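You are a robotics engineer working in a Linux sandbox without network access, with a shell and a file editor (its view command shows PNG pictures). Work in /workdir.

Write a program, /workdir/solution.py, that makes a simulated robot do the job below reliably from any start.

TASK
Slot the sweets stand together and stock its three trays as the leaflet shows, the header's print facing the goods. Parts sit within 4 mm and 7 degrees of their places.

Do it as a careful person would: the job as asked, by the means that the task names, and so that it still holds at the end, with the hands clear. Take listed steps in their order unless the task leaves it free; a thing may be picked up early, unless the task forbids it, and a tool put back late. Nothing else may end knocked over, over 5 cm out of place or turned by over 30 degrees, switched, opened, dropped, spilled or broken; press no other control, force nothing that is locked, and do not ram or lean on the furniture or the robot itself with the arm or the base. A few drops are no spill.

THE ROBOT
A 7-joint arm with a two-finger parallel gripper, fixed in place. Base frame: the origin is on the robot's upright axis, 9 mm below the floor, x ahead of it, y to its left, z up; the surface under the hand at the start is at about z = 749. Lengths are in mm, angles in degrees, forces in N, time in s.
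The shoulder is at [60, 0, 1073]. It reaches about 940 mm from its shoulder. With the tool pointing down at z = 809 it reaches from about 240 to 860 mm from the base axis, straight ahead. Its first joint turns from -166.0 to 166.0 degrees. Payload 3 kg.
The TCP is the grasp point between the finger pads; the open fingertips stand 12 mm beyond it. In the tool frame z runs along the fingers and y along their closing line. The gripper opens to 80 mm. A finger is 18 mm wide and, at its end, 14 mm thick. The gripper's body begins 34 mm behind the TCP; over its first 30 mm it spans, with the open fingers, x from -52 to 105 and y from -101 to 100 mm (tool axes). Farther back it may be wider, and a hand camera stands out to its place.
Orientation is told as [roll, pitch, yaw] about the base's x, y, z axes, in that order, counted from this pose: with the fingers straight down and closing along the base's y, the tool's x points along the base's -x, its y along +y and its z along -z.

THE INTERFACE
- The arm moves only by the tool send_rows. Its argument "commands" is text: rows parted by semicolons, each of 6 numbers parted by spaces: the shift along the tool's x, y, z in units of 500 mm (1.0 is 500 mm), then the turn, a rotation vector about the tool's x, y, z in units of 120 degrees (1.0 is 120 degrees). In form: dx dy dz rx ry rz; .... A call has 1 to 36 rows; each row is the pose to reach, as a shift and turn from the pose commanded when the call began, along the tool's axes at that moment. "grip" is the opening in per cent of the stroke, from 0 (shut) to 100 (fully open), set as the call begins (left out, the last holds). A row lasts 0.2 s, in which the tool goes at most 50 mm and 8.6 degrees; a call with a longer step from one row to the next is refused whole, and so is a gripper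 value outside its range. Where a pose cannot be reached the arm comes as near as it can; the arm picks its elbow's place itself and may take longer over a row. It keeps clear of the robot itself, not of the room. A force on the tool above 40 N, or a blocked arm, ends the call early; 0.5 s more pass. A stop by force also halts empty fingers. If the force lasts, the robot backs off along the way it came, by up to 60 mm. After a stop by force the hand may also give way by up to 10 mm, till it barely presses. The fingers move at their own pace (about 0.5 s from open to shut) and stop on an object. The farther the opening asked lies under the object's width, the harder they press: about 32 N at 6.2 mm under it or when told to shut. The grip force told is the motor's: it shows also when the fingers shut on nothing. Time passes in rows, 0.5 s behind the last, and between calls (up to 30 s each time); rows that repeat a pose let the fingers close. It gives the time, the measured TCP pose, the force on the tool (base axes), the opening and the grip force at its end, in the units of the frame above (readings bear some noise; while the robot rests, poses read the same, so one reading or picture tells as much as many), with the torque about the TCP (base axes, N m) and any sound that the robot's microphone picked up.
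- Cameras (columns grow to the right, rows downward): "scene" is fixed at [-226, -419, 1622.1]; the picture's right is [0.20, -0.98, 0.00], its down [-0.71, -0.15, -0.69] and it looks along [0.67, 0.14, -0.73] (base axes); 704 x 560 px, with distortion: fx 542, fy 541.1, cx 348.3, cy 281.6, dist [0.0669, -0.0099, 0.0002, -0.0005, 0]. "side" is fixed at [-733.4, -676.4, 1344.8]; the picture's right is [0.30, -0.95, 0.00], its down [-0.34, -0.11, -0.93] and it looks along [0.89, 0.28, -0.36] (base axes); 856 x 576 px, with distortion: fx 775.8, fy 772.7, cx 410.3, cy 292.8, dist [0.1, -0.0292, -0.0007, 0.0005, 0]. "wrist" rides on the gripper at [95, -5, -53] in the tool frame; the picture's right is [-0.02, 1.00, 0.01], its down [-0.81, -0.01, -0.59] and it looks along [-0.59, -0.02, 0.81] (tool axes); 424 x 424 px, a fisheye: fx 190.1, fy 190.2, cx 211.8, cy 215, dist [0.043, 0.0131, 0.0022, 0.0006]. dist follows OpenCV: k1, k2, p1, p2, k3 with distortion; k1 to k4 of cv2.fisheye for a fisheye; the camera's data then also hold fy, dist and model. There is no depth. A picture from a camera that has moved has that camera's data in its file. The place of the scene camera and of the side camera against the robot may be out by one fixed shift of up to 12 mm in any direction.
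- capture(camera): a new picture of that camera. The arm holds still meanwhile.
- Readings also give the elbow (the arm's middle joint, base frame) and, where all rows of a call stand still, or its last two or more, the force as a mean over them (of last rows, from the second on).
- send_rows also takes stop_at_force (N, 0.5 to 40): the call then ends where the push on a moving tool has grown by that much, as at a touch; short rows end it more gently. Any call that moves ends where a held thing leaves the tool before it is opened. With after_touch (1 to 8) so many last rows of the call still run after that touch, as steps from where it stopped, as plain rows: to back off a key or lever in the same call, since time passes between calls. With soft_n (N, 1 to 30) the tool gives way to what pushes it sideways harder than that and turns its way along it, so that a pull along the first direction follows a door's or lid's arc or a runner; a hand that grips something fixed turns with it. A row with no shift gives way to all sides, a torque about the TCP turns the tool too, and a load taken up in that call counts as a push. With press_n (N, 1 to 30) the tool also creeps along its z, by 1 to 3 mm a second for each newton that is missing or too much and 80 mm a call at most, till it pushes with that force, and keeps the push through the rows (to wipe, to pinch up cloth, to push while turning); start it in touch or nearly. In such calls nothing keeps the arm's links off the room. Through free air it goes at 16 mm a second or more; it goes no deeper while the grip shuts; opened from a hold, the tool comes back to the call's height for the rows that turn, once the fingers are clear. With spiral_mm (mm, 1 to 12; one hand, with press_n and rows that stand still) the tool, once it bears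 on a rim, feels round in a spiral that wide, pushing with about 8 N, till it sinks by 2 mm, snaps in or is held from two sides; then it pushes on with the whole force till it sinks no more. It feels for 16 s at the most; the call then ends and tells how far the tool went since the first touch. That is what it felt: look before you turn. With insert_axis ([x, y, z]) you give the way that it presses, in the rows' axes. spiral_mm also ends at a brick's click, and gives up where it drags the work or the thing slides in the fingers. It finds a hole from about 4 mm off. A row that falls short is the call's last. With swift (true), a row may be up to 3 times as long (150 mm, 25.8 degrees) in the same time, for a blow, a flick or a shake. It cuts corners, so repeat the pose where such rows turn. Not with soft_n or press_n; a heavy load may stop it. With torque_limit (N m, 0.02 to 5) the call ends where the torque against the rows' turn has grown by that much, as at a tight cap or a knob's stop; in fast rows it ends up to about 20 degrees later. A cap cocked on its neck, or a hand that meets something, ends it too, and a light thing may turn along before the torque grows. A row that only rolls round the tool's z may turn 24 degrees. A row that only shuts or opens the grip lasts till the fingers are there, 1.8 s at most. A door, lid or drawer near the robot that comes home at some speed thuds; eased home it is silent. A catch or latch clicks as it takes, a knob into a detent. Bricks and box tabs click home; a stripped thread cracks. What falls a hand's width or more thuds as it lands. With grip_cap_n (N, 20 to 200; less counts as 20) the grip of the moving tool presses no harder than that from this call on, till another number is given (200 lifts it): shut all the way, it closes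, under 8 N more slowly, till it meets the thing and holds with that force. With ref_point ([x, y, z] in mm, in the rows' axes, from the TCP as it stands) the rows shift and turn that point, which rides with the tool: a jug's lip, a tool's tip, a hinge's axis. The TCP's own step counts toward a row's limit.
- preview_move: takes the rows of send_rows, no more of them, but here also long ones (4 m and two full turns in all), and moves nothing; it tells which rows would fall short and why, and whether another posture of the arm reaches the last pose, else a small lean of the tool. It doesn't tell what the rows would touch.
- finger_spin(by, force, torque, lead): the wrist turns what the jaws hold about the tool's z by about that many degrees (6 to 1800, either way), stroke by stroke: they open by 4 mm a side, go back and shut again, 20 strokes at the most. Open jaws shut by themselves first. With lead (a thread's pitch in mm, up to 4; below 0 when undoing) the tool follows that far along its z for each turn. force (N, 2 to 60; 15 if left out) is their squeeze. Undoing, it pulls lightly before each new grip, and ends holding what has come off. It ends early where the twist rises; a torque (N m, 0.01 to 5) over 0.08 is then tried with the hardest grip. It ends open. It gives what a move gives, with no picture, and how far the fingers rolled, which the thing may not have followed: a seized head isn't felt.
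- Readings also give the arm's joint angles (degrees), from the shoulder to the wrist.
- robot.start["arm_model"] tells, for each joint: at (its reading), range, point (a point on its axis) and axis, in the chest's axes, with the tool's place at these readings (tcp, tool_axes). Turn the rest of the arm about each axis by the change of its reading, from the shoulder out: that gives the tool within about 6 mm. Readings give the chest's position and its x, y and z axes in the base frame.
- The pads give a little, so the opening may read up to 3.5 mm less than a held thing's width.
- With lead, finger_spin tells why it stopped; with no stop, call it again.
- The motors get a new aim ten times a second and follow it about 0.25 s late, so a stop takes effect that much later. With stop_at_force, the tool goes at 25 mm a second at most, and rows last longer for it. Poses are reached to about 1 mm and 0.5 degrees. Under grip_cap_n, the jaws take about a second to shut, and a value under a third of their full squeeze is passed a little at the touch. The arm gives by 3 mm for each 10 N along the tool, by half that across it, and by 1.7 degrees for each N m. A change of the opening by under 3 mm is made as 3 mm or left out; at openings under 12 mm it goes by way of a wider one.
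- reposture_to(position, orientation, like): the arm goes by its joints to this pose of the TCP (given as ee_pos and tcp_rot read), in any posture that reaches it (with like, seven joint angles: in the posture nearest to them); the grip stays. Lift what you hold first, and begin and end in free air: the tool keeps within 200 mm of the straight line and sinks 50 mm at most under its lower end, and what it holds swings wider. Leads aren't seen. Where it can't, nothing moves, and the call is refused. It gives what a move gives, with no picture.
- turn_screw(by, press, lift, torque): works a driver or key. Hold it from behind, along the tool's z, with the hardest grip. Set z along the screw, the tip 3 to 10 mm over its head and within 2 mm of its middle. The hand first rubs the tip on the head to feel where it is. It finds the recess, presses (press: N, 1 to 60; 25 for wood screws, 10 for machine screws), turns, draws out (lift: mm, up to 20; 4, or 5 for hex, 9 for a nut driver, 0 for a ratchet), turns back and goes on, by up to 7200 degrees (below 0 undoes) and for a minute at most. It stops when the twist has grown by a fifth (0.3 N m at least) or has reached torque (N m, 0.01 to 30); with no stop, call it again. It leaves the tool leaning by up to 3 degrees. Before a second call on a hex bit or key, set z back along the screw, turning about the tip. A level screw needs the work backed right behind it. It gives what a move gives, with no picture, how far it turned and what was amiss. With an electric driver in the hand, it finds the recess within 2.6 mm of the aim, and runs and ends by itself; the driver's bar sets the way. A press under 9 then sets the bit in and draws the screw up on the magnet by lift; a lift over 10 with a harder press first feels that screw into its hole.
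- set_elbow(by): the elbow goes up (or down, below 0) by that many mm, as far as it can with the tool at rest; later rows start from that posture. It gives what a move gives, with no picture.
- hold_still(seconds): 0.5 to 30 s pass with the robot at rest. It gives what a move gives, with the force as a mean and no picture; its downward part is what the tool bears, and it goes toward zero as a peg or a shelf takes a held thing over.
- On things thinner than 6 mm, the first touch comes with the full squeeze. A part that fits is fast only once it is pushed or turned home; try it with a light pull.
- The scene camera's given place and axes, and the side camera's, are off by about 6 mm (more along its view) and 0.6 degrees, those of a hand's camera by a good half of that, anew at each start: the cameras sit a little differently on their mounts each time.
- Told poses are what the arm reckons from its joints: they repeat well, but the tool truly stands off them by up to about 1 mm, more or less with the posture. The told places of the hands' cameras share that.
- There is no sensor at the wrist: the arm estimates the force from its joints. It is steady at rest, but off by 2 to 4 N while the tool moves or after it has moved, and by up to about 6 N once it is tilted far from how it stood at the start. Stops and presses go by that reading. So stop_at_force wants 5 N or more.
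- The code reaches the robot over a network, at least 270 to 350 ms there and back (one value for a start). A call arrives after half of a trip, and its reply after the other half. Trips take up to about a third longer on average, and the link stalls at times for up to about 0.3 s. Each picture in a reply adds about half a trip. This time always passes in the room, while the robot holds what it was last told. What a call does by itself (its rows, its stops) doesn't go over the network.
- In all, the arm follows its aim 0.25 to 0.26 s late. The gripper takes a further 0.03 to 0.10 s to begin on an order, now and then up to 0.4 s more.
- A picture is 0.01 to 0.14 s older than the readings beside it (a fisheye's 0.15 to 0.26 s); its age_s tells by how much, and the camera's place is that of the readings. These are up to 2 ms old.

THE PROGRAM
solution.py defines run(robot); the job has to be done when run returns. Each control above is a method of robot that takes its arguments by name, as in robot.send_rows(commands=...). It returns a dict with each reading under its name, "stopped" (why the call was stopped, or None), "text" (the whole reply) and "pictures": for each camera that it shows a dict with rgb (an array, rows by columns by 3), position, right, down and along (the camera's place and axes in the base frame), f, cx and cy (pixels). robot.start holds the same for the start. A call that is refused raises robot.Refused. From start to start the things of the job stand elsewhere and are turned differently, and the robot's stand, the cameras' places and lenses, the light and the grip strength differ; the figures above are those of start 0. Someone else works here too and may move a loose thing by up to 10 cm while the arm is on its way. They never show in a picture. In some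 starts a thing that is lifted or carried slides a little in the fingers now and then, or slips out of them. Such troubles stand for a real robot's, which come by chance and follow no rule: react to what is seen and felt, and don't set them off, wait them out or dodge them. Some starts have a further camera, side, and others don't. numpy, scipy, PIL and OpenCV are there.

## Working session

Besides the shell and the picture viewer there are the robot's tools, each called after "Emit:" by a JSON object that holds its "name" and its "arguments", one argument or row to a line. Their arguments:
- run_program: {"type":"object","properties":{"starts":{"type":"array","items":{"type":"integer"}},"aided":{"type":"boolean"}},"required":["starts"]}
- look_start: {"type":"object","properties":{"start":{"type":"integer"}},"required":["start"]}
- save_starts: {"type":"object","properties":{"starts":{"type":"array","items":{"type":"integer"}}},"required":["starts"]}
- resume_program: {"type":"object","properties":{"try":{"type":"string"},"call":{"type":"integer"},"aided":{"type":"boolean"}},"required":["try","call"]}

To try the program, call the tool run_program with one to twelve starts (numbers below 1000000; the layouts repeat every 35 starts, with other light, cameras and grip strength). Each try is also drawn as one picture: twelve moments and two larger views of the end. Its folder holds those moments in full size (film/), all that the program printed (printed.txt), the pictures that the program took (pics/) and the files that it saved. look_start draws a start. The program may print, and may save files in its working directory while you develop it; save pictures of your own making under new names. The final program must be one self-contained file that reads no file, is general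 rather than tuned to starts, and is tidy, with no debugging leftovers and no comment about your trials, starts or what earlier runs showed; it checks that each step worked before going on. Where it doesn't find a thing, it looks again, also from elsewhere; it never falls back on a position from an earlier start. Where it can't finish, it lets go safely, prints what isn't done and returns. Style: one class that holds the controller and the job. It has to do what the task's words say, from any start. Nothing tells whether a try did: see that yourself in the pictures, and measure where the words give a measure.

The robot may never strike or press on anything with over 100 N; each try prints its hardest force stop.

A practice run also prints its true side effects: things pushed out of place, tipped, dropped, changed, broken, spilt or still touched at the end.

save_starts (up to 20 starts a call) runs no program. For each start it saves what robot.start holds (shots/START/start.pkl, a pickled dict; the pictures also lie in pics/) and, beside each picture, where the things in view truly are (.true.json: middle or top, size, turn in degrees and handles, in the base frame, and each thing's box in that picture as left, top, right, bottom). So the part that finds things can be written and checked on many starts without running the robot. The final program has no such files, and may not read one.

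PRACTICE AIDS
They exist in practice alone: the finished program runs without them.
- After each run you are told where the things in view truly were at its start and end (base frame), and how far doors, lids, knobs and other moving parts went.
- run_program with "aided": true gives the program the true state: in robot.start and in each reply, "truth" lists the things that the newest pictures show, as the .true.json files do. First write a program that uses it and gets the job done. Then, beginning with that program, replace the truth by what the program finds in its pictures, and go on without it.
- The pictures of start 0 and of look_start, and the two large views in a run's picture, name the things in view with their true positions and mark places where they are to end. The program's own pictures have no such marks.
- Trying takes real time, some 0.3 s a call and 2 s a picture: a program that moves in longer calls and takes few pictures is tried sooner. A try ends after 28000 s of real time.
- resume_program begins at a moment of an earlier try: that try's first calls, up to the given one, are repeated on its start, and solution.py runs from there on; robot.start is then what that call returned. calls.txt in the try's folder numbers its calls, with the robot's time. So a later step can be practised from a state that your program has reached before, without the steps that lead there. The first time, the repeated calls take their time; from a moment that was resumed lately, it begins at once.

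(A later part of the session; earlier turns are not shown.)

```bash
cd /workdir && cat src/e_find.py
```

```text
    # --------------------------------------------------------------------------------- finding

    def sweep(self, radius=500, twist=0):
        """Pictures of the whole table, which lies round the middle of the scene camera's view."""
        bearing = heading(self.middle - self.shoulder)
        side = 1 if self.stance(self.tool)[1] < bearing else -1
        height = self.table + 370 - self.shoulder[2]
        return [self.look_from(self.posed([radius, bearing + side * aside, height, 0, 0, twist]))
                for aside in (-55, -33, -11, 11, 33, 55)]

    def survey(self):
        """Finds every thing of the job, with more pictures from elsewhere for those that are missed."""
        self.set_fingers(STROKE)
        views = self.sweep()
        self.parts = []
        sweeps = [(620, 60), (420, -60)]
        for what, find in [("base", self.find_base), ("leaflet", self.find_leaflet),
                           ("base's front", self.measure_base), ("rack", self.find_rack),
                           ("trays and goods", self.find_loose), ("order of the goods", self.read_leaflet)]:
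            while not find(views):
                if not sweeps:
                    raise Setback(f"cannot make out the {what}")
                views += self.sweep(*sweeps.pop(0))
        self.area = Delaunay([part.pose[:2, 3] for part in self.parts])
        self.list_steps()

    def find_base(self, views):
        found, = self.search(views, self.middle, 480, [self.outline(BASE, COLOURS["base"])], cell=6)
        self.base = new_part("base", found[0][1])
        self.base.seat = np.eye(4)
        return self.fit([[self.base]], views, (20, 20, 0, 0, 0, 5), WIDE, rig=RIG)[0] > 0.5

    def find_leaflet(self, views):
        """Finds the sheet by its lower edge. Its size is its own, and is kept in its pose."""
        scale, tries = self.scale, []
        for size in SHEET_SIZES / scale:
            width = SHEET_WIDTH * size
            ends = np.vstack([patch(10, side * (width / 2 + 25), 12, 14, 0) for side in (1, -1)])
            wanted = Record(points=np.linspace(-Y, Y, 200) * width / 2, ways=np.tile(Y, (200, 1)),
                            yaws=np.arange(0, 360, 2.5), patches=[
                                (patch(10, 0, 12, width - 30, 0), COLOURS["paper"]),
                                (patch(-14, 0, 12, width, 0), COLOURS["table"]), (ends, COLOURS["table"])])
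            for _, pose in self.search(views, self.base.pose[:3, 3], 850, [wanted], cell=5, count=6)[0]:
                self.scale = scale * size
                sheet = new_part("leaflet", pose @ turn(-SHEET_SLOPE * Y))
                quality, = self.fit([[sheet]], views, (15, 15, 15, 2, 4, 2), WIDE, rig=(0,) * 6 + (0.04, 0))
                sheet.pose[:3, :3] *= self.scale / scale
                self.scale = scale
                tries.append((quality, sheet))
        quality, self.leaflet = max(tries, key=lambda one: one[0])
        print("   sheet", round(quality, 2))
        if quality > 0.65:
            self.parts.append(self.leaflet)
        return quality > 0.65

    def measure_base(self, views):
        """Looks at the base from all sides, which calibrates the camera and shows the front's red strip."""
        views += [self.look_from(self.vantage(self.base.pose[:3, 3], *how)) for how in [
            (300, 180), (300, 90), (340, 0, 25), (340, 0, 0, -25), (340, 0, -25), (300, -90)]]
        quality, = self.fit([[self.base]], views, (20, 20, 0, 0, 0, 5), WIDE, rig=RIG)
        strip = np.linspace([-100.5, -100, 9], [-100.5, 100, 9], 20)
        front, back = [self.shows(views, self.base, carried(turn(a * Z), strip), "print") for a in (0, 180)]
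        if back > front:
            self.base.pose = self.base.pose @ turn(180 * Z)
        if quality > 0.6:
            self.parts.append(self.base)
        return quality > 0.6

    def colours(self, views, part, points):
        """The tints of those points of a part that the pictures show."""
        points = carried(self.sized(part.pose), points)
        return np.vstack([tint(sample(view.rgb, self.pixels(view, points[None]))[0])[
            self.in_sight(view, points, [part] + self.parts)] for view in views])

    def shows(self, views, part, points, colour):
        """How much the points of a part look like a colour, from 0 to 1."""
        alike = likeness(self.colours(views, part, points), COLOURS[colour])
        return alike.sum() / (len(alike) + 1)

    def nearest(self, views, pose, count=6):
        """The pictures that show a place best."""
        place = pose[None, :3, 3]
        return sorted(views, key=lambda view: (not self.in_sight(view, place, [])[0],
                                               norm(self.eye(view)[:3, 3] - place)))[:count]

    def find_rack(self, views):
        """Finds the header by its top edge and tries the ways in which the boards can stand beside it."""
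        wanted = self.outline(HEADER, COLOURS["wood"], RACK_FLOOR)
        wanted.patches = [(patch(0, 0, 2, 260, 85), COLOURS["wood"])]
        tries = []
        for _, pose in self.search(views, self.base.pose[:3, 3], 650, [wanted], count=6)[0]:
            near = self.nearest(views, pose)
            for side, way in itertools.product((0, 180), repeat=2):
                rack = pose @ turn(side * Z) @ self.offset(-RACK_PITCH)
                slots = [rack @ self.offset(x * RACK_PITCH, 0, RACK_FLOOR) for x in (1, 0, -1)]
                group = [new_part("rack", rack), new_part("header", slots[0])]
                group += [new_part("side board", slot @ turn((90 + way) * Z)) for slot in slots[1:]]
                tries.append((self.fit([group], near, (10, 15, 0, 0, 0, 3), (8, 5, 3, 2))[0], group, near))
        _, group, near = max(tries, key=lambda one: one[0])
        qualities = self.fit([[part] for part in group], near, (3, 3, 0, 0, 0, 0.5), (4, 3, 2, 2))
        if qualities.min() < 0.3:
            return False
        self.parts += group
        self.rack, self.rack_place = group[0], group[0].pose
        self.faced(group[1], views)
        return True

    def print_side(self, views, header):
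        """Above 0 if the print is on the header's front as it is posed, below 0 if on its back."""
        face = carried(shift(-2.3, 0, 60) @ turn(90 * Y), patch(0, 0, 50, 220, 0))
        front, back = [self.shows(views, header, points, "print") - self.shows(views, header, points, "wood")
                       for points in (face, face * [-1, 1, 1])]
        print("   print", round(front, 2), round(back, 2))
        return front - back

    def faced(self, part, views):
        """The part; if it is the header, posed so that the print is on its front."""
        if part.shape is HEADER and self.print_side(views, part) < 0:
            part.pose = part.pose @ turn(180 * Z)
        return part

    def missing(self, names):
        return Counter(names) - Counter(part.name for part in self.parts)

    def find_loose(self, views, centre=None, radius=700):
        """Finds the trays and goods on the table that are not known: first those that stand, then
        those that lie. Tells whether all are known now."""
        for lying, least in [(False, 0.8), (True, 0.62)]:
            ways = [(name, np.eye(4), SHAPES[name]) for name in self.missing(LOOSE)]
            ways += [(name, *fall) for name in self.missing(GOODS) if lying for fall in falls(SHAPES[name])]
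            wanted = [self.outline(body, COLOURS[name], -SHAPES[name].round * pose[2, 3]) for name, pose, body in ways]
            tries = []
            for (name, pose, _), found in zip(ways, self.search(views, self.middle if centre is None else centre, radius, wanted)):
                for score, spot in found:
                    if score > 0.1:
                        part = new_part(name, spot @ self.scaled(pose))
                        tries.append((score, self.settle(part, self.nearest(views, spot)), part))
            self.admit([(score * quality ** 2, part) for score, quality, part in tries if quality > least])
        return not self.missing(LOOSE)

    def find_fallen(self, views, place):
        """Finds things that are not known, however they lie, in pictures from all round a place."""
        cloud, tries = self.unknown_edges(views, place), []
        for name in self.missing(SLOTTED + LOOSE) if len(cloud) else ():
            points = cloud
            if name in LOOSE:
                alike = [sample(cv2.dilate(likeness(tint(view.rgb), COLOURS[name]), None, iterations=2),
                                self.pixels(view, cloud[None]))[0] for view in views]
                points = cloud[np.mean(alike, 0) > 0.3]
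            poses = list(self.lay_on(SHAPES[name], points)) if len(points) > 20 else []
            for pose in poses + (self.lay_on_colour(name, views, place) if SHAPES[name].round else []):
                part = new_part(name, pose)
                quality, = self.fit([[part]], views, (8,) * 6, (4, 3, 2, 2), shift(*self.centre(part)))
                lowest = carried(self.sized(part.pose), part.shape.points)[:, 2].min()
                if (quality > 0.8 and lowest > self.table - 4 and not (name in GOODS and part.pose[2, 2] < -0.9)
                        and len(self.showing([part], views, len(part.shape.points) / 2)) > 2):
                    tries.append((quality, self.faced(part, views)))
        print("   fallen", [(part.name, round(quality, 2)) for quality, part in tries])
        self.admit(tries)

    def admit(self, tries):
        """Takes the best of the rated parts as found, as far as they are missing and their place is free."""
        for _, part in sorted(tries, key=lambda one: -one[0]):
            if self.missing(SLOTTED + LOOSE)[part.name] and not any(self.in_place_of(part, other) for other in self.parts):
                self.parts.append(part)
                if part.name in GOODS and not upright(part.pose):
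                    self.find_top(part)

    def in_place_of(self, part, other):
        """Whether a part would be where another one is. Goods may have given way a little."""
        depth = 8 if other.name in GOODS else 4
        return (norm(self.centre(part) - self.centre(other)) < 15
                or self.clash(part, other, depth) or self.clash(other, part, depth))

    def fit_resting(self, part, views, spread):
        """Fits a part where it rests. In their slots, the boards and the header can lean either way."""
        home, fits = part.pose, []
        for lean in (0, 2, -2) if part.name in SLOTTED else (0,):
            part.pose = home @ turn(lean * (X if part.shape is BOARD else Y))
            fits.append((self.fit([[part]], views, spread, NEAR)[0] - 0.03 * bool(lean), part.pose))
        quality, part.pose = max(fits, key=lambda one: one[0])
        return quality

    def fit_askew(self, part, views):
        """Fits a part as if it had not gone all the way into its place. Gives the best quality and pose."""
        how, home, fits = HANDLING[part.shape], part.pose, []
        rim = how.gates[-1].rim
        for lift, angles in [(rim / 2, how.askew), (rim / 2, -how.askew), (rim, 0 * X)]:
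            part.pose = home @ motion([0, 0, lift, *angles])
            fits.append((self.refit([part], views, (2,) * 6), part.pose))
        part.pose = home
        return max(fits, key=lambda one: one[0])

    def find_slotted(self, views):
        """Looks in all slots for the boards and the header that are not known."""
        for name in self.missing(SLOTTED).elements():
            poses = [self.rack.pose @ self.offset(x * RACK_PITCH, 0, RACK_FLOOR) @ turn((a + 90 * (name != "header")) * Z)
                     for x in (1, 0, -1) for a in (0, 180)]
            tries = []
            for pose in poses + [self.base.pose @ seat for other, seat in self.open_frame() if other == name]:
                part, near = new_part(name, pose), self.nearest(views, pose, 3)
                askew = self.fit_askew(part, near)[1]
                for start, spread, bonus in [(pose, HANDLING[part.shape].rest, 0.1), (askew, (2,) * 6, 0)]:
                    part = new_part(name, start)
                    self.refit([part], near, spread)
                    quality, = self.fit([[part]], near, spread)
                    if quality > 0.7 and not any(self.clash(part, other, -8) for other in self.parts if other.name in SLOTTED):
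                        tries.append((quality + bonus, part))
            print("   slotted", [round(one[0], 2) for one in tries])
            if tries:
                self.parts.append(self.faced(max(tries, key=lambda one: one[0])[1], views))

    def settle(self, part, views):
        """Fits a thing that the search has turned up. What has fallen over may lean on something."""
        quality, = self.fit([[part]], views, (8, 8, 0, 0, 0, 8), (3, 2, 2))
        if not upright(part.pose):
            flat = quality, part.pose
            leaning = self.fit([[part]], views, (8,) * 6)[0] - 0.1, part.pose
            quality, part.pose = max(flat, leaning, key=lambda one: one[0])
        return quality

    def find_top(self, part):
        """Looks at lying goods from both sides to tell by their print which end is their top."""
        depth, width, height = part.shape.size
        views = [self.look_from(self.vantage(self.centre(part), 220, *how)) for how in [(0, 0, 20), (80, 20), (-80, -20)]]
        self.fit([[part]], views, (2,) * 6, NEAR)
        band = np.linspace([depth / 2 + 0.3, -width / 4, 0], [depth / 2 + 0.3, width / 4, 0], 9) * [1, not part.shape.round, 1]
        band = np.vstack([carried(turn(a * Z), band) for a in HANDLING[part.shape].twins])
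        marked, plain = [norm(self.colours(views, part, band + share * height * Z) - tint(COLOURS[part.name]), axis=1)
                         for share in (MARKS[part.name], 1 - MARKS[part.name])]
        print("   top", marked.mean().round(2), plain.mean().round(2), len(marked))
        if len(marked) and len(plain) and marked.mean() < plain.mean():
            part.pose = part.pose @ self.offset(z=height) @ turn(180 * X)

    def clash(self, part, other, depth):
        """Whether a part would be in another one by more than a depth."""
        points = carried(inv(self.sized(other.pose)) @ self.sized(part.pose),
                         np.vstack([skin(part.shape.boxes, 12), part.shape.boxes.mean(1)]))
        return depth_in(other.shape.boxes, points).max() > depth

    def read_leaflet(self, views):
        """Reads off the leaflet's view from above which goods go into which pocket."""
        panel = carried(self.sized(self.leaflet.pose), PANEL)
        view = self.look_from(self.vantage(panel, 230, inward=-15))
        self.fit([[self.leaflet]], [view], (6, 6, 6, 1, 2, 1), WIDE)

        def printed(points):
            return sample(view.rgb, self.pixels(view, carried(self.sized(self.leaflet.pose), points)))

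        paper = np.median(printed(PANEL + patch(0, 65, 60, 6, 0)[None])[0], axis=0)
        spot = patch(0, 0, 4, 8, 0)
        readings = []
        for slip in itertools.product(range(-9, 10), range(-9, 10), [0]):
            stock, worst = [], 0
            for tier in TIERS:
                spots = PANEL + slip + PANEL_SCALE * np.array([[[tier.x, y, 0]] for y in tier.pockets]) + spot
                seen = tint(printed(spots) * 255 / paper)
                unlike = norm(seen[:, None] - tint([[COLOURS[name]] for name in tier.stock]), axis=3).mean(2)
                pockets, goods = linear_sum_assignment(unlike)
                stock.append([tier.stock[k] for k in goods])
                worst += unlike[pockets, goods].mean() / len(TIERS)
            readings.append((worst, stock))
        worst, self.stock = min(readings)
        return worst < 0.3

    def stand(self):
        return [part for part in self.parts if part.seat is not None]

    def group_of(self, part):
        """The part with all that moves with it; what stands on the table comes first."""
        racked = [self.rack] + [p for p in self.parts if p.name in SLOTTED and p.seat is None
                                and upright(p.pose) and norm((p.pose - self.rack.pose)[:3, 3]) < 45]
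        return next((group for group in (self.stand(), racked) if part in group), [part])

    def showing(self, group, views, least):
        """The pictures that should show more than so many edge points of a group."""
        return [view for view in views if sum(len(self.edges(view, part, self.parts)[0]) for part in group) > least]

    def strays(self, views, place, radius):
        """Fits the things round a place anew, and gives the groups that the pictures show to have gone.
        A small error of height counts for much from close by, so a poor fit is tried again with that free."""
        gone = []
        for part in self.parts:
            group = self.group_of(part)
            if part in (self.leaflet, self.held, *group[1:]) or norm(part.pose[:2, 3] - place[:2]) > radius:
                continue
            poses = [p.pose for p in group]
            near = self.nearest(self.showing(group, views, sum(len(p.shape.points) for p in group) / 4), part.pose)
            if near and self.refit(group, near, ON_TABLE) < 0.5:
                set_poses(group, poses)
                if self.fit([group], near, (1, 1, 3, 0, 0, 1), NEAR)[0] < 0.7:
                    gone.append(group)
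                set_poses(group, poses)
        return gone

    def follow(self, group, views):
        """Finds the stand or the rack again after it has been moved."""
        back = inv(self.sized(group[0].pose))
        points = np.vstack([carried(back @ self.sized(p.pose), p.shape.points) for p in group])
        ways = np.vstack([p.shape.ways @ (inv(group[0].pose) @ p.pose)[:3, :3].T for p in group])
        level = (abs(ways[:, 2]) < 0.1) & (points[:, 2] > 10)
        points[:, 2] = (points[:, 2] / 3).round() * 3
        wanted = Record(points=points[level], ways=ways[level], patches=[],
                        yaws=heading(group[0].pose[:3, 0]) + np.arange(-60, 61, 2.5))
        seats = [inv(group[0].pose) @ part.pose for part in group]
        tries = []
        for _, pose in self.search(views, group[0].pose[:3, 3], 300, [wanted], count=6)[0]:
            copy = [new_part(part.name, pose @ seat) for part, seat in zip(group, seats)]
            known, self.parts = self.parts, [part for part in self.parts if part not in group]
            quality, = self.fit([copy], views, ON_TABLE)
            tries.append((quality * bool(self.showing(copy, views, len(points) / 6)), copy))
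            self.parts = known
        quality, copy = max(tries, key=lambda one: one[0])
        if quality > 0.5:
            set_poses(group, [part.pose for part in copy])
            if group[0] is self.rack:
                self.rack_place = self.rack.pose
        return quality > 0.5

    def take_stock(self, place):
        """Looks round a place, then farther afield, till every thing is known again."""
        place, self.ceiling = np.array([*place[:2], self.table]), STAND_HEIGHT
        views = [self.look_from(self.vantage(place, 320, twist)) for twist in (90, 0, -70)]
        for sweep, spot in [(None, place), ((500, 0), self.base.pose[:3, 3]), ((620, 60), self.rack.pose[:3, 3])]:
            views += self.sweep(*sweep) if sweep else []
            gone = self.strays(views, place, np.inf if sweep else 250)
            self.parts = [part for part in self.parts if [part] not in gone or part in (self.base, self.rack)]
            lost = [group[0] for group in gone
                    if group[0] in self.parts and not self.follow(group, self.nearest(views, group[0].pose))]
            if self.base in lost:
                continue
            self.ceiling = GOODS_HEIGHT
            for part in self.group_of(self.rack):
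                self.refit([part], self.nearest(views, part.pose), ON_TABLE if part is self.rack else HANDLING[part.shape].rest)
            self.find_slotted(views)
            self.find_loose(views, *(self.middle, 700) if sweep else (place, 300))
            if self.missing(LOOSE + SLOTTED) and not self.held:
                self.set_fingers(STROKE)
                ring = [self.look_from(self.vantage(spot, 400, twist)) for twist in range(-95, 181, 55)]
                self.find_fallen(ring, spot)
                views += ring
            if not lost and not self.missing(LOOSE + SLOTTED):
                return
        if self.base in lost:
            raise Setback("cannot find the stand")
```

```bash
cd /workdir && cat src/b_optics.py; cat off.py; cat rep.sh; cat stub_full.py; cat devrun.py
```

```text
# ------------------------------------------------------------------------------------ the robot

FINGERS_DOWN = np.diag([-1.0, 1, -1, 1])
TIP = 12
STROKE = 80
CAMERA = np.array([90, 0, -52])
SIGHT = np.array([-0.3, 0, 0.954])
ROW_UNITS = np.array([500] * 3 + [120] * 3)
TURN_STEP = 0.5

UPPER_ARM, FOREARM, WRIST_OFFSET, HAND_LENGTH = 326.6, 392.8, 88, 207
FOREARM_KINK, FOREARM_BULGE = 12, 55
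SPAN = (232, 710)
LEAST_BEND = -25
MID_TWIST, EASY_TWIST, TWIST = 45, 150, 184
LINK = np.array([80 * way for way in directions(0.25) if way[2] <= 0])

RIG = (4, 4, 5, 0.4, 0.4, 0.4, 0.04, 15)
ON_TABLE = (3, 3, 0, 0, 0, 2)
NEAR, WIDE = (5, 3, 2, 2), (10, 8, 6, 4, 3, 2, 2)
HOVER = 45
GOODS_HEIGHT, STAND_HEIGHT = 70, 225
ROOM = 1300
TRAVEL_MARGIN = 18
HOPELESS = 1000


def told_pose(reading):
    pose = shift(*reading["ee_pos"])
    pose[:3, :3] = Rotation.from_euler("xyz", reading["tcp_rot"], degrees=True).as_matrix()
    return pose @ FINGERS_DOWN


def camera_pose(lens):
    pose = shift(*lens["position"])
    pose[:3, :3] = Rotation.from_matrix(np.column_stack([lens["right"], lens["down"], lens["along"]])).as_matrix()
    return pose


def hand_boxes(opening):
    """The bulk of the hand in the tool's frame; the fingers come first."""
    fingers = [block(0, side * (opening / 2 + middle), width, thick, low, high)
               for side in (1, -1)
               for middle, width, thick, low, high in [(7, 18, 14, -8, TIP), (11, 20, 18, -20, -8),
                                                       (15, 21, 24, -34, -20)]]
    return np.array(fingers + [
        block(0, 0, 40, 204, -50, -34), block(0, 0, 54, 204, -105, -50),
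        block(0, 0, 100, 190, -230, -105), block(-38, 0, 36, 42, -86, -45),
        block(90, 0, 40, 42, -88, -47), block(50, 0, 50, 20, -100, -68)])


@functools.lru_cache
def hand_skin(opening):
    """Points on the hand and on the camera's line of sight to what it holds. Along the hand's edges
    they lie so close that the thin header cannot pass between them."""
    boxes = hand_boxes(opening)
    return np.vstack([skin(boxes[:6], 4), skin(np.delete(boxes[6:], 2, 0), 6), skin(boxes[8:9], 15),
                      *[shape([box]).points[::2] for box in boxes[6:]], np.linspace(CAMERA, [20, 0, -10], 20)])


def hold(place, yaw, lean, width, cost, sink=0.0, forward=0.0):
    """A way to hold a part: where on it, the hand's turn and lean there, and what is between the fingers."""
    return Record(place=place, width=width, cost=cost,
                  pose=turn(yaw * Z) @ shift(forward, 0, -sink) @ turn(lean * Y) @ FINGERS_DOWN)


def usable(model, holds):
    """Those of the holds in which the part is clear of the hand's body and well clear of its camera."""
    def gaps(way):
        points = carried(inv(shift(*way.place) @ way.pose), skin(model.boxes, 8))
        return -depth_in(hand_boxes(0)[6:], points).max(), norm(points - CAMERA, axis=1).min()

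    return [way for way in holds if np.greater(gaps(way), (4, 22)).all()]


def reach_of_tips(lean):
    """How far under the TCP the fingertips of a leaning hand come."""
    return TIP * np.cos(np.radians(lean)) + 9 * abs(np.sin(np.radians(lean)))


def goods_holds(model):
    """Holds by the top; the bite is how far down the fingers come."""
    return [hold(model.size * Z, yaw, lean, model.size[1 - yaw // 90], 150 / bite - 5 + abs(lean) / 10,
                 bite - reach_of_tips(lean), lean / 7 * (abs(lean) > 40))
            for bite in (28, 20, 16, 12, 9.5) for lean in (0, -8, 8, -16, 16, -25, 25, -35, 35, -46)
            for yaw in ((0,) if model.round else (0, 90)) if bite > 6 + abs(lean) / 5]


def lying_holds(model):
    """Holds from above for goods that have fallen over."""
    holds = []
    for (pose, body), yaw, lean in itertools.product(falls(model), range(0, 360, 90), (0, -16, 16, -32, 32, -50, 50)):
        way = hold(model.size * Z / 2, yaw, lean, body.size[0 if yaw % 180 else 1], 15 + yaw % 180 / 15 + abs(lean) / 10,
                   min(24 - body.size[2] / 2, body.size[2] / 2 - 4) - reach_of_tips(lean))
        way.pose = turn(-amount(pose)[3:]) @ way.pose
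        holds.append(way)
    return holds


def tray_holds(tier):
    """Holds across a tray, and with the fingers in two of its pockets."""
    return [hold((0, y, 0), 90, lean, 48, abs(y) / 10 + abs(lean) / 10, -15 - abs(lean) / 10)
            for y in (0, 25, -25, 50, -50) for lean in range(-30, 31, 10)] + [
            hold((0, y, 21), 0, lean, tier.between, 6 + abs(y) / 10 + abs(lean) / 5)
            for y in tier.pockets[1:-1] for lean in (0, -8, 8)]


def board_holds():
    """Holds by the faces of the highest tab and of the post, across the post, and with only the
    fingertips across it, for a board that lies flat."""
    return [hold((x, 0, z), 0, lean, 6, (z - 84) * 0.7 - lean / 10)
            for x, lean in [(20, -20), (23, -26), (27, -26), (30, -32), (32, -39), (32, -46)]
            for z in (84, 88, 92, 94)] + [
            hold((POST, 0, 172), yaw, lean, 6, 8 + yaw / 20 + abs(lean) / 10)
            for yaw in (0, 180) for lean in (-40, -20, 0, 20)] + [
            hold((POST, 0, 170), yaw, lean, 26, 12 + abs(lean) / 10)
            for yaw in (90, -90) for lean in range(-45, 46, 15)] + [
            hold((POST, 0, z), yaw, lean, 26, z / 4, forward=np.sign(lean) * (reach_of_tips(90 - abs(lean)) - 1.5))
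            for z in (125, 165) for yaw in (90, -90) for lean in (45, -45, 54, -54, 90, -90)]


def header_holds():
    """Holds by the top edge; the best ones show the camera the far end."""
    return [hold((0, y * side, 91), 90 * side, lean, 4, (y / 30) ** 2 - y / 20 + abs(lean) / 6)
            for side in (1, -1) for y in range(-90, 91, 30) for lean in (-30, -20, -12, 0, 10, 20, 26)]


def gate(point, rim, depth, slack, nudges, sway=()):
    """A point of a part that has to get by depth past a rim, which lies so high over the point's
    place. It may be off by slack along x and y. The way in is searched with one nudge aside for
    each try, and with the shifts of sway on the way down."""
    return Record(point=np.array(point), rim=rim, depth=depth, slack=np.array(slack), nudges=nudges, sway=sway)


SPIRAL = np.array([np.sqrt(k) * np.array([np.cos(2.4 * k), np.sin(2.4 * k)]) for k in (0, *range(20))])
CROSS = np.array([(0, 0)] + [way for k in range(1, 6) for way in [(0, k), (0, -k), (k, 0), (-k, 0)]])
SWAY = [(x, y, z) for z in (-2, -3.3, -4.6) for x, y in [(0, 0), (2, 0), (-2, 0), (0, 0), (0, 2), (0, -2), (0, 0)]]

# twins: the turns after which a part is as good as before.
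# tip: how a long part is tipped, so that it passes its gates one at a time.
# drop: how far it may slide into its seat by itself where there is no room for the fingers.
# play, rest: how loosely it sits in its seat, and where it is picked up.
# askew: how it slants when one side has caught on the rim.
# doubt: how much better a picture has to fit before it counts as having slid in the fingers.
HANDLING = {
    BOARD: Record(
        twins=[0], tip=0 * X, drop=0, squeeze=200, doubt=0.12, play=(0.5, 0.2, 0.05, 1.2, 0.02, 0.1),
        rest=(1, 0.5, 0, 1.5, 0, 0.5), gates=[gate((0, 0, 0), 14, 7.5, (1.2, 0.4), SPIRAL * (0.4, 0.7))], askew=4 * Y,
        holds=usable(BOARD, board_holds())),
    HEADER: Record(
        twins=[0], tip=-2 * X, drop=0, squeeze=200, doubt=0.05, play=(0.5, 4, 0.05, 0.02, 0.5, 0.2),
        gates=[gate((0, y, 0), 50, 5.5, (0.3, 0.6), SPIRAL * (0, 1)) for y in SIDES] + [
               gate((0, y, 25), 25, 5.5, (0.3, 0.6), CROSS * (0.7, 1.2), SWAY) for y in SIDES], askew=6 * X, rest=(0.5, 2, 0, 0, 3, 0.5),
        holds=usable(HEADER, header_holds())),
    **{tier.shape: Record(
        twins=[0, 180], tip=-2 * X, drop=0, squeeze=200, doubt=0.05, play=(0.5, 1.5, 0.05, 0.02, 0.1, 0.2),
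        gates=[gate((0, y, 0), 14, 5.5, (0.6, 0.5), SPIRAL[:10] * pitch)
               for y, pitch in zip(SIDES, [(0.5, 0.8), (0.8, 0.5)])], askew=3.3 * X,
        rest=(1, 1, 0, 0, 0, 1), holds=usable(tier.shape, tray_holds(tier))) for tier in TIERS},
    **{tier.goods: Record(
        twins=range(0, 360, 10 if tier.goods.round else 180), tip=0 * X, drop=11.5, squeeze=20, doubt=0.12,
        play=(0.5, 0.5, 0.05, 0.2, 0.2, 0.5), gates=[gate((0, 0, 0), 16, 4.5, (0.5, 0.5), SPIRAL * 0.8)], askew=4 * Y,
        rest=(1, 1, 0, 0, 0, 1), holds=goods_holds(tier.goods) + lying_holds(tier.goods)) for tier in TIERS}}
PRESSES = [hold((0, 0, 0), yaw, lean, 0, abs(lean) / 3 + abs(wrapped(yaw, 180)) / 60, -reach_of_tips(lean))
           for yaw in range(0, 360, 15) for lean in range(-60, 61, 12)]


def project(lens, points):
    """Pixels of points that are given in the camera's frame."""
    x, y, z = np.moveaxis(points, -1, 0)
    k = lens.get("dist", np.zeros(5))
    if lens.get("model") == "fisheye":
        r = np.hypot(x, y) + 1e-9
        angle = np.arctan2(r, z)
        gain = angle * np.polyval([k[3], k[2], k[1], k[0], 1], angle ** 2) / r
        u, v = x * gain, y * gain
    else:
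        a, b = x / z.clip(1), y / z.clip(1)
        r2 = (a * a + b * b).clip(0, 2)
        gain = np.polyval([k[4], k[1], k[0], 1], r2)
        u = a * gain + 2 * k[2] * a * b + k[3] * (r2 + 2 * a * a)
        v = b * gain + 2 * k[3] * a * b + k[2] * (r2 + 2 * b * b)
    return np.stack([lens["f"] * u + lens["cx"], lens.get("fy", lens["f"]) * v + lens["cy"]], -1)


def sample(image, pixels, how=cv2.INTER_LINEAR):
    return cv2.remap(image, pixels.astype(np.float32), None, how)


def tint(rgb):
    """Colours as two figures for hue and saturation and a lesser one for brightness."""
    r, g, b = np.moveaxis(np.asarray(rgb, np.float32), -1, 0)
    value = np.maximum(np.maximum(r, g), b) + 6
    return np.stack([(r - (g + b) / 2) / value, 0.87 * (g - b) / value, 0.35 * np.log(value)], -1)


def likeness(tints, colour):
    return np.exp(-0.5 * ((tints - tint(colour)) ** 2).sum(-1) / 0.2 ** 2)


def top_face(model):
    """Points on the faces of a model that lie at its very top."""
    points = skin(model.boxes, 2.5)
    points = points[points[:, 2] > model.size[2] - 0.1]
    return points[(abs(points[:, :2]) < model.size[:2] / 2 - 1).all(1)]
from devrun import *
from common import tile,truth
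def overlay(S,view,parts=None,f=2,crop=None,gain=1):
    im=cv2.resize(np.asarray(view.lens['rgb'])[...,::-1],None,fx=f,fy=f,interpolation=cv2.INTER_CUBIC)
    im=np.clip(im*float(gain),0,255).astype(np.uint8)
    for p in (S.parts if parts is None else parts):
        P,_=S.edges(view,p,S.parts)
        for x,y in np.round((S.pixels(view,P)+.5)*f-.5).astype(int): im[y,x]=(0,255,0) if p is not S.held else (255,255,0)
    if crop: im=im[crop[1]*f:crop[3]*f,crop[0]*f:crop[2]*f].copy()
    cv2.putText(im,str(view.n),(0,15),0,.6,(0,255,255),2)
    return im
def save(ims,n): cv2.imwrite('/workdir/v/a.png',tile(ims,n))
def looks(d):
    at(d,0);return [x[1] for x in CACHE[sorted(glob.glob('/workdir/runs/'+d+'*'))[0]][0] if x[0]=='look']
def peaks(S,v,part,a,b,w,th=6):
    """edge positions along a line a..b in the part's frame, averaged over +-w"""
    a,b=np.array(a,float),np.array(b,float);n=int(norm(b-a)*20);L=np.linspace(a,b,n);P=L[None]+np.linspace(-1,1,9)[:,None,None]*np.array(w)
    p=sample(v.rgb,S.pixels(v,carried(S.sized(part.pose),P)),cv2.INTER_CUBIC).mean(0)
    from scipy.ndimage import gaussian_filter1d as G;from scipy.signal import find_peaks
    g=norm(G(p,3,axis=0,order=1),axis=1)*20;k=find_peaks(g,height=th*3,distance=14)[0];ax=abs(b-a).argmax()
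    return L[k,ax].round(2).tolist()
def zoom(d,n,f=5,w=55):
    S,v=at(d,n);c=S.pixels(v,S.held.pose[None,:3,3])[0].astype(int).clip(w,424-w)
    return overlay(S,v,f=f,crop=(c[0]-w,c[1]-w,c[0]+w,c[1]+w),gain=1.2)
def why(S,p,pose,sel=lambda w:True,play=6):
    R=S.relief(1,p);how=HANDLING[p.shape]
    for w in how.holds:
        for a in list(how.twins)[:2]:
            if not sel(w): continue
            T=pose@turn(a*Z)@S.offset(*w.place)@w.pose;P=S.bulk(T,max(12.5,w.width*S.scale+play))
            c,r=(P[:,:2]+ROOM+.5).astype(int).T;o=R.heights[r,c]-P[:,2]+S.table+1;k=o.argmax()
            print('     ',a,show(w.pose@FINGERS_DOWN)[2:],'strain %.1f'%S.strain(T),S.stance(T).round()[[0,3,4,5]],'lift %.1f'%o[k],carried(inv(T),P[k]).round())
def track(d,names=('board','tray')):
    """changes of the true places during an aided run"""
    L=read(sorted(glob.glob('/workdir/runs/'+d+'*'))[0]+'/log.pkl');seen=set()
    for n,(m,k,o) in enumerate(L):
        for t in o.get('truth') or []:
            key=(t['name'],tuple(t['centre']),t['yaw'],t['tilt'],tuple(t['foot_top_z']))
            if key not in seen and any(x in t['name'] for x in names):
                seen.add(key)
                if n>30: print(n,*key)
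def log(d): at(d,0);return CACHE[sorted(glob.glob('/workdir/runs/'+d+'*'))[0]][1].L
def calls(d,a,b):
    for n,(m,k,o) in list(enumerate(log(d)))[a:b]:
        print(n,m[:4],{x:y for x,y in k.items() if x not in('commands','camera')},*([] if m=='capture' else [o['ee_pos'],o['tcp_rot'],o['ft_force'],o['width'],(o['stopped'] or '')[:30]]))
def true(d,n,name): return [(t['centre'],t['yaw'],t['tilt']) for t in log(d)[n][2].get('truth',[]) if name in t['name']]
def mark(d,n):
    at(d,0);return blank(Record(n=n),[x for x in CACHE[sorted(glob.glob('/workdir/runs/'+d+'*'))[0]][0] if x[0]=='mark' and x[1]>=n][0][2])
# brief report of a batch
for d in runs/$1_start*; do echo "## $d steps $(grep -c '^== ' $d/out.txt) misses $(grep -c 'gate.*False' $d/out.txt) $(grep -E "= END|Not done|stocked" $d/out.txt)"
grep -E "Setback|GONE|FOUND .*\[.+\]|ends|leant|ASIDE|draw|Error|Refused|sound|reach$2" $d/out.txt | cut -c1-170 | uniq -c | head -${3:-14}; done
import sys; sys.path.insert(0,'/workdir')
from devrun import *
def run(robot):
    S=begin(robot)
    sys.stdout=open('out.txt','w',buffering=1)
    try:
        S.run();S.mark('END')
    except Exception: print('FAILED',traceback.format_exc()[-900:])
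"""dev harness: logs the calls, traces the fits, keeps checkpoints"""
import sys,pickle,time,traceback,copy,glob,os
sys.path.insert(0,'/workdir')
import numpy as np,cv2,sol
np.set_printoptions(suppress=True)
from sol import *
import warnings;warnings.filterwarnings('ignore',message='Gimbal')
def show(T): return np.r_[T[:3,3],Rotation.from_matrix(T[:3,:3]).as_euler('xyz',degrees=True)].round(1).tolist()
def strip(r):
    r=dict(r)
    if r.get('pictures'): r['pictures']={k:{**v,'rgb':cv2.imencode('.png',np.asarray(v['rgb']))[1]} for k,v in r['pictures'].items()}
    return r
def dress(r):
    r=dict(r)
    if r.get('pictures'): r['pictures']={k:{**v,'rgb':cv2.imdecode(v['rgb'],1)} for k,v in r['pictures'].items()}
    return r
class Log:
    def __init__(s,r): s.r=r;s.start=r.start;s.Refused=r.Refused;s.f=open('log.pkl','wb');s.n=0;pickle.dump(('start',{},strip(r.start)),s.f)
    def __getattr__(s,m):
        def call(**k):
            o=getattr(s.r,m)(**k);s.n+=1;pickle.dump((m,k,strip(o)),s.f);s.f.flush()
            if m not in('capture','set_elbow') and (o['stopped'] and k.get('stop_at_force')!=10 or 'out of reach' in o['text'] or 'sound' in o['text'] or 'spiral_mm' in k):
                print('  !%d'%s.n,o['ft_force'],[l.replace('the force on the tool changed by as much as was asked','F').split('; the commanded')[0] for l in o['text'].split('\n') if l.split(':')[0] not in KNOWN])
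            return o
        return call
KNOWN={'t','ee_pos','tcp_rot','ft_force','ft_torque','width','finger_force','joint angles','elbow','chest position','chest axes',"joints allow a turn about the tool's z of"}
def read(f):
    L=[];f=open(f,'rb')
    try:
        while 1:L.append(pickle.load(f))
    except (EOFError,pickle.UnpicklingError): return L
class End(BaseException):pass
class Replay:
    class Refused(Exception):pass
    def __init__(s,d,n=0): s.L=read(d+'/log.pkl');s.start=dress(s.L[0][2]);s.n=n
    def __getattr__(s,m):
        def call(**k):
            s.n+=1
            if s.n>=len(s.L): raise End
            if m=='capture':
                while s.L[s.n][0]!=m: s.S.reading=s.L[s.n][2];s.n+=1
            elif s.L[s.n][0]=='capture': s.n-=1;return s.S.reading
            return dress(s.L[s.n][2])
        return call
ALL=dict(SHAPES,base=BASE,rack=RACK,leaflet=LEAFLET)
class P(pickle.Pickler):
    def persistent_id(s,o):
        for k,v in ALL.items():
            if o is v: return k
        for k,v in enumerate(TIERS):
            if o is v: return k
class U(pickle.Unpickler):
    def persistent_load(s,k): return TIERS[k] if isinstance(k,int) else ALL[k]
import io
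def freeze(o): b=io.BytesIO();P(b).dump(o);return b.getvalue()
def thaw(b): return U(io.BytesIO(b)).load()
class Dev(SweetsStand):
    quiet=True;store=None
    def state(s): return freeze({k:({a:b for a,b in v.items() if a!='pictures'} if k=='reading' else v) for k,v in s.__dict__.items() if k not in('robot','store')})
    def look(s,*a,**k):
        v=super().look(*a,**k);v.n=s.robot.n
        if s.store: pickle.dump(('look',v.n,s.state()),s.store);s.store.flush()
        return v
    def mark(s,name):
        print('== %s @%d t=%.0f cpu=%.0f'%(name,s.robot.n,s.reading['t'],time.process_time()))
        if s.store: pickle.dump(('mark',s.robot.n,s.state()),s.store);s.store.flush()
    def survey(s):
        super().survey();s.quiet=False;s.mark('surveyed')
    def add_part(s,step):
        s.mark(step[0][0]);super().add_part(step)
    def grasp(s,p):
        T=p.part.pose@p.hold
        print('   plan',p.part.name,'cost %.1f open %d/%d rise %.1f'%(p.cost,p.opening-p.width,p.release-p.width,p.rise),show(p.hold@FINGERS_DOWN),s.stance(T).round().tolist());super().grasp(p)
    def sight_held(s,v):
        g=s.grip;super().sight_held(v)
        if s.grip is not g: print('   SLID',v.n,amount(s.grip@inv(g)).round(1).tolist())
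    def move_aside(s,p,*a):
        o=super().move_aside(p,*a);print('ASIDE',p.name,o);return o
    def unwind(s): print('UNWIND',s.reading['joint angles']);super().unwind()
    def strays(s,*a):
        g=super().strays(*a)
        if g: print('GONE',[(x[0].name,x[0].pose[:2,3].round().tolist()) for x in g],s.robot.n)
        return g
    def find_loose(s,*a):
        n=len(s.parts);o=super().find_loose(*a)
        if s.area: print('FOUND',o,[(p.name,show(p.pose)) for p in s.parts[n:]])
        return o
    def fit(s,groups,views,*a,**k):
        old=[g[0].pose for g in groups];q=super().fit(groups,views,*a,**k)
        if not s.quiet and sys._getframe(1).f_code.co_name in('fit_stand','sight','pick') and (min(q)<.7 or norm((old[0]-groups[0][0].pose)[:3,3])>1.5):
            print('   fit',sys._getframe(1).f_code.co_name,[v.n for v in views][-3:],'; '.join('%s q%.2f %s'%(g[0].name,x,amount(inv(o)@g[0].pose).round(1).tolist()) for g,o,x in zip(groups,old,q)))
        return q
def blank(robot,st):
    S=Dev.__new__(Dev);S.__init__(Record(start=pickle.load(open('/workdir/shots/0/start.pkl','rb'))));S.__dict__.update(thaw(st));S.robot=robot
    if S.rack and S.rack_place is None: S.rack_place=S.rack.pose
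    return S
def at(d,n):
    """offline: the state just before picture n, and that picture"""
    d=sorted(glob.glob('/workdir/runs/'+d+'*'))[0]
    if d not in CACHE: CACHE[d]=(read(d+'/states.pkl'),Replay(d))
    st,r=CACHE[d];k,n,b=[x for x in st if x[0]=='look' and x[1]>=n][0]
    r.n=n-1;S=blank(r,b);r.S=S;S.quiet=True;return S,S.look(**r.L[n][1])
CACHE={}
def begin(robot,resume=None):
    r=Log(robot)
    if resume:
        S=blank(r,[x for x in read('/workdir/runs/%s/states.pkl'%resume[0]) if x[0]=='mark' and x[1]==resume[1]][0][2])
        if 'ee_pos' in robot.start: S.reading=robot.start
    else: S=Dev(r)
    S.store=open('states.pkl','wb');return S
```

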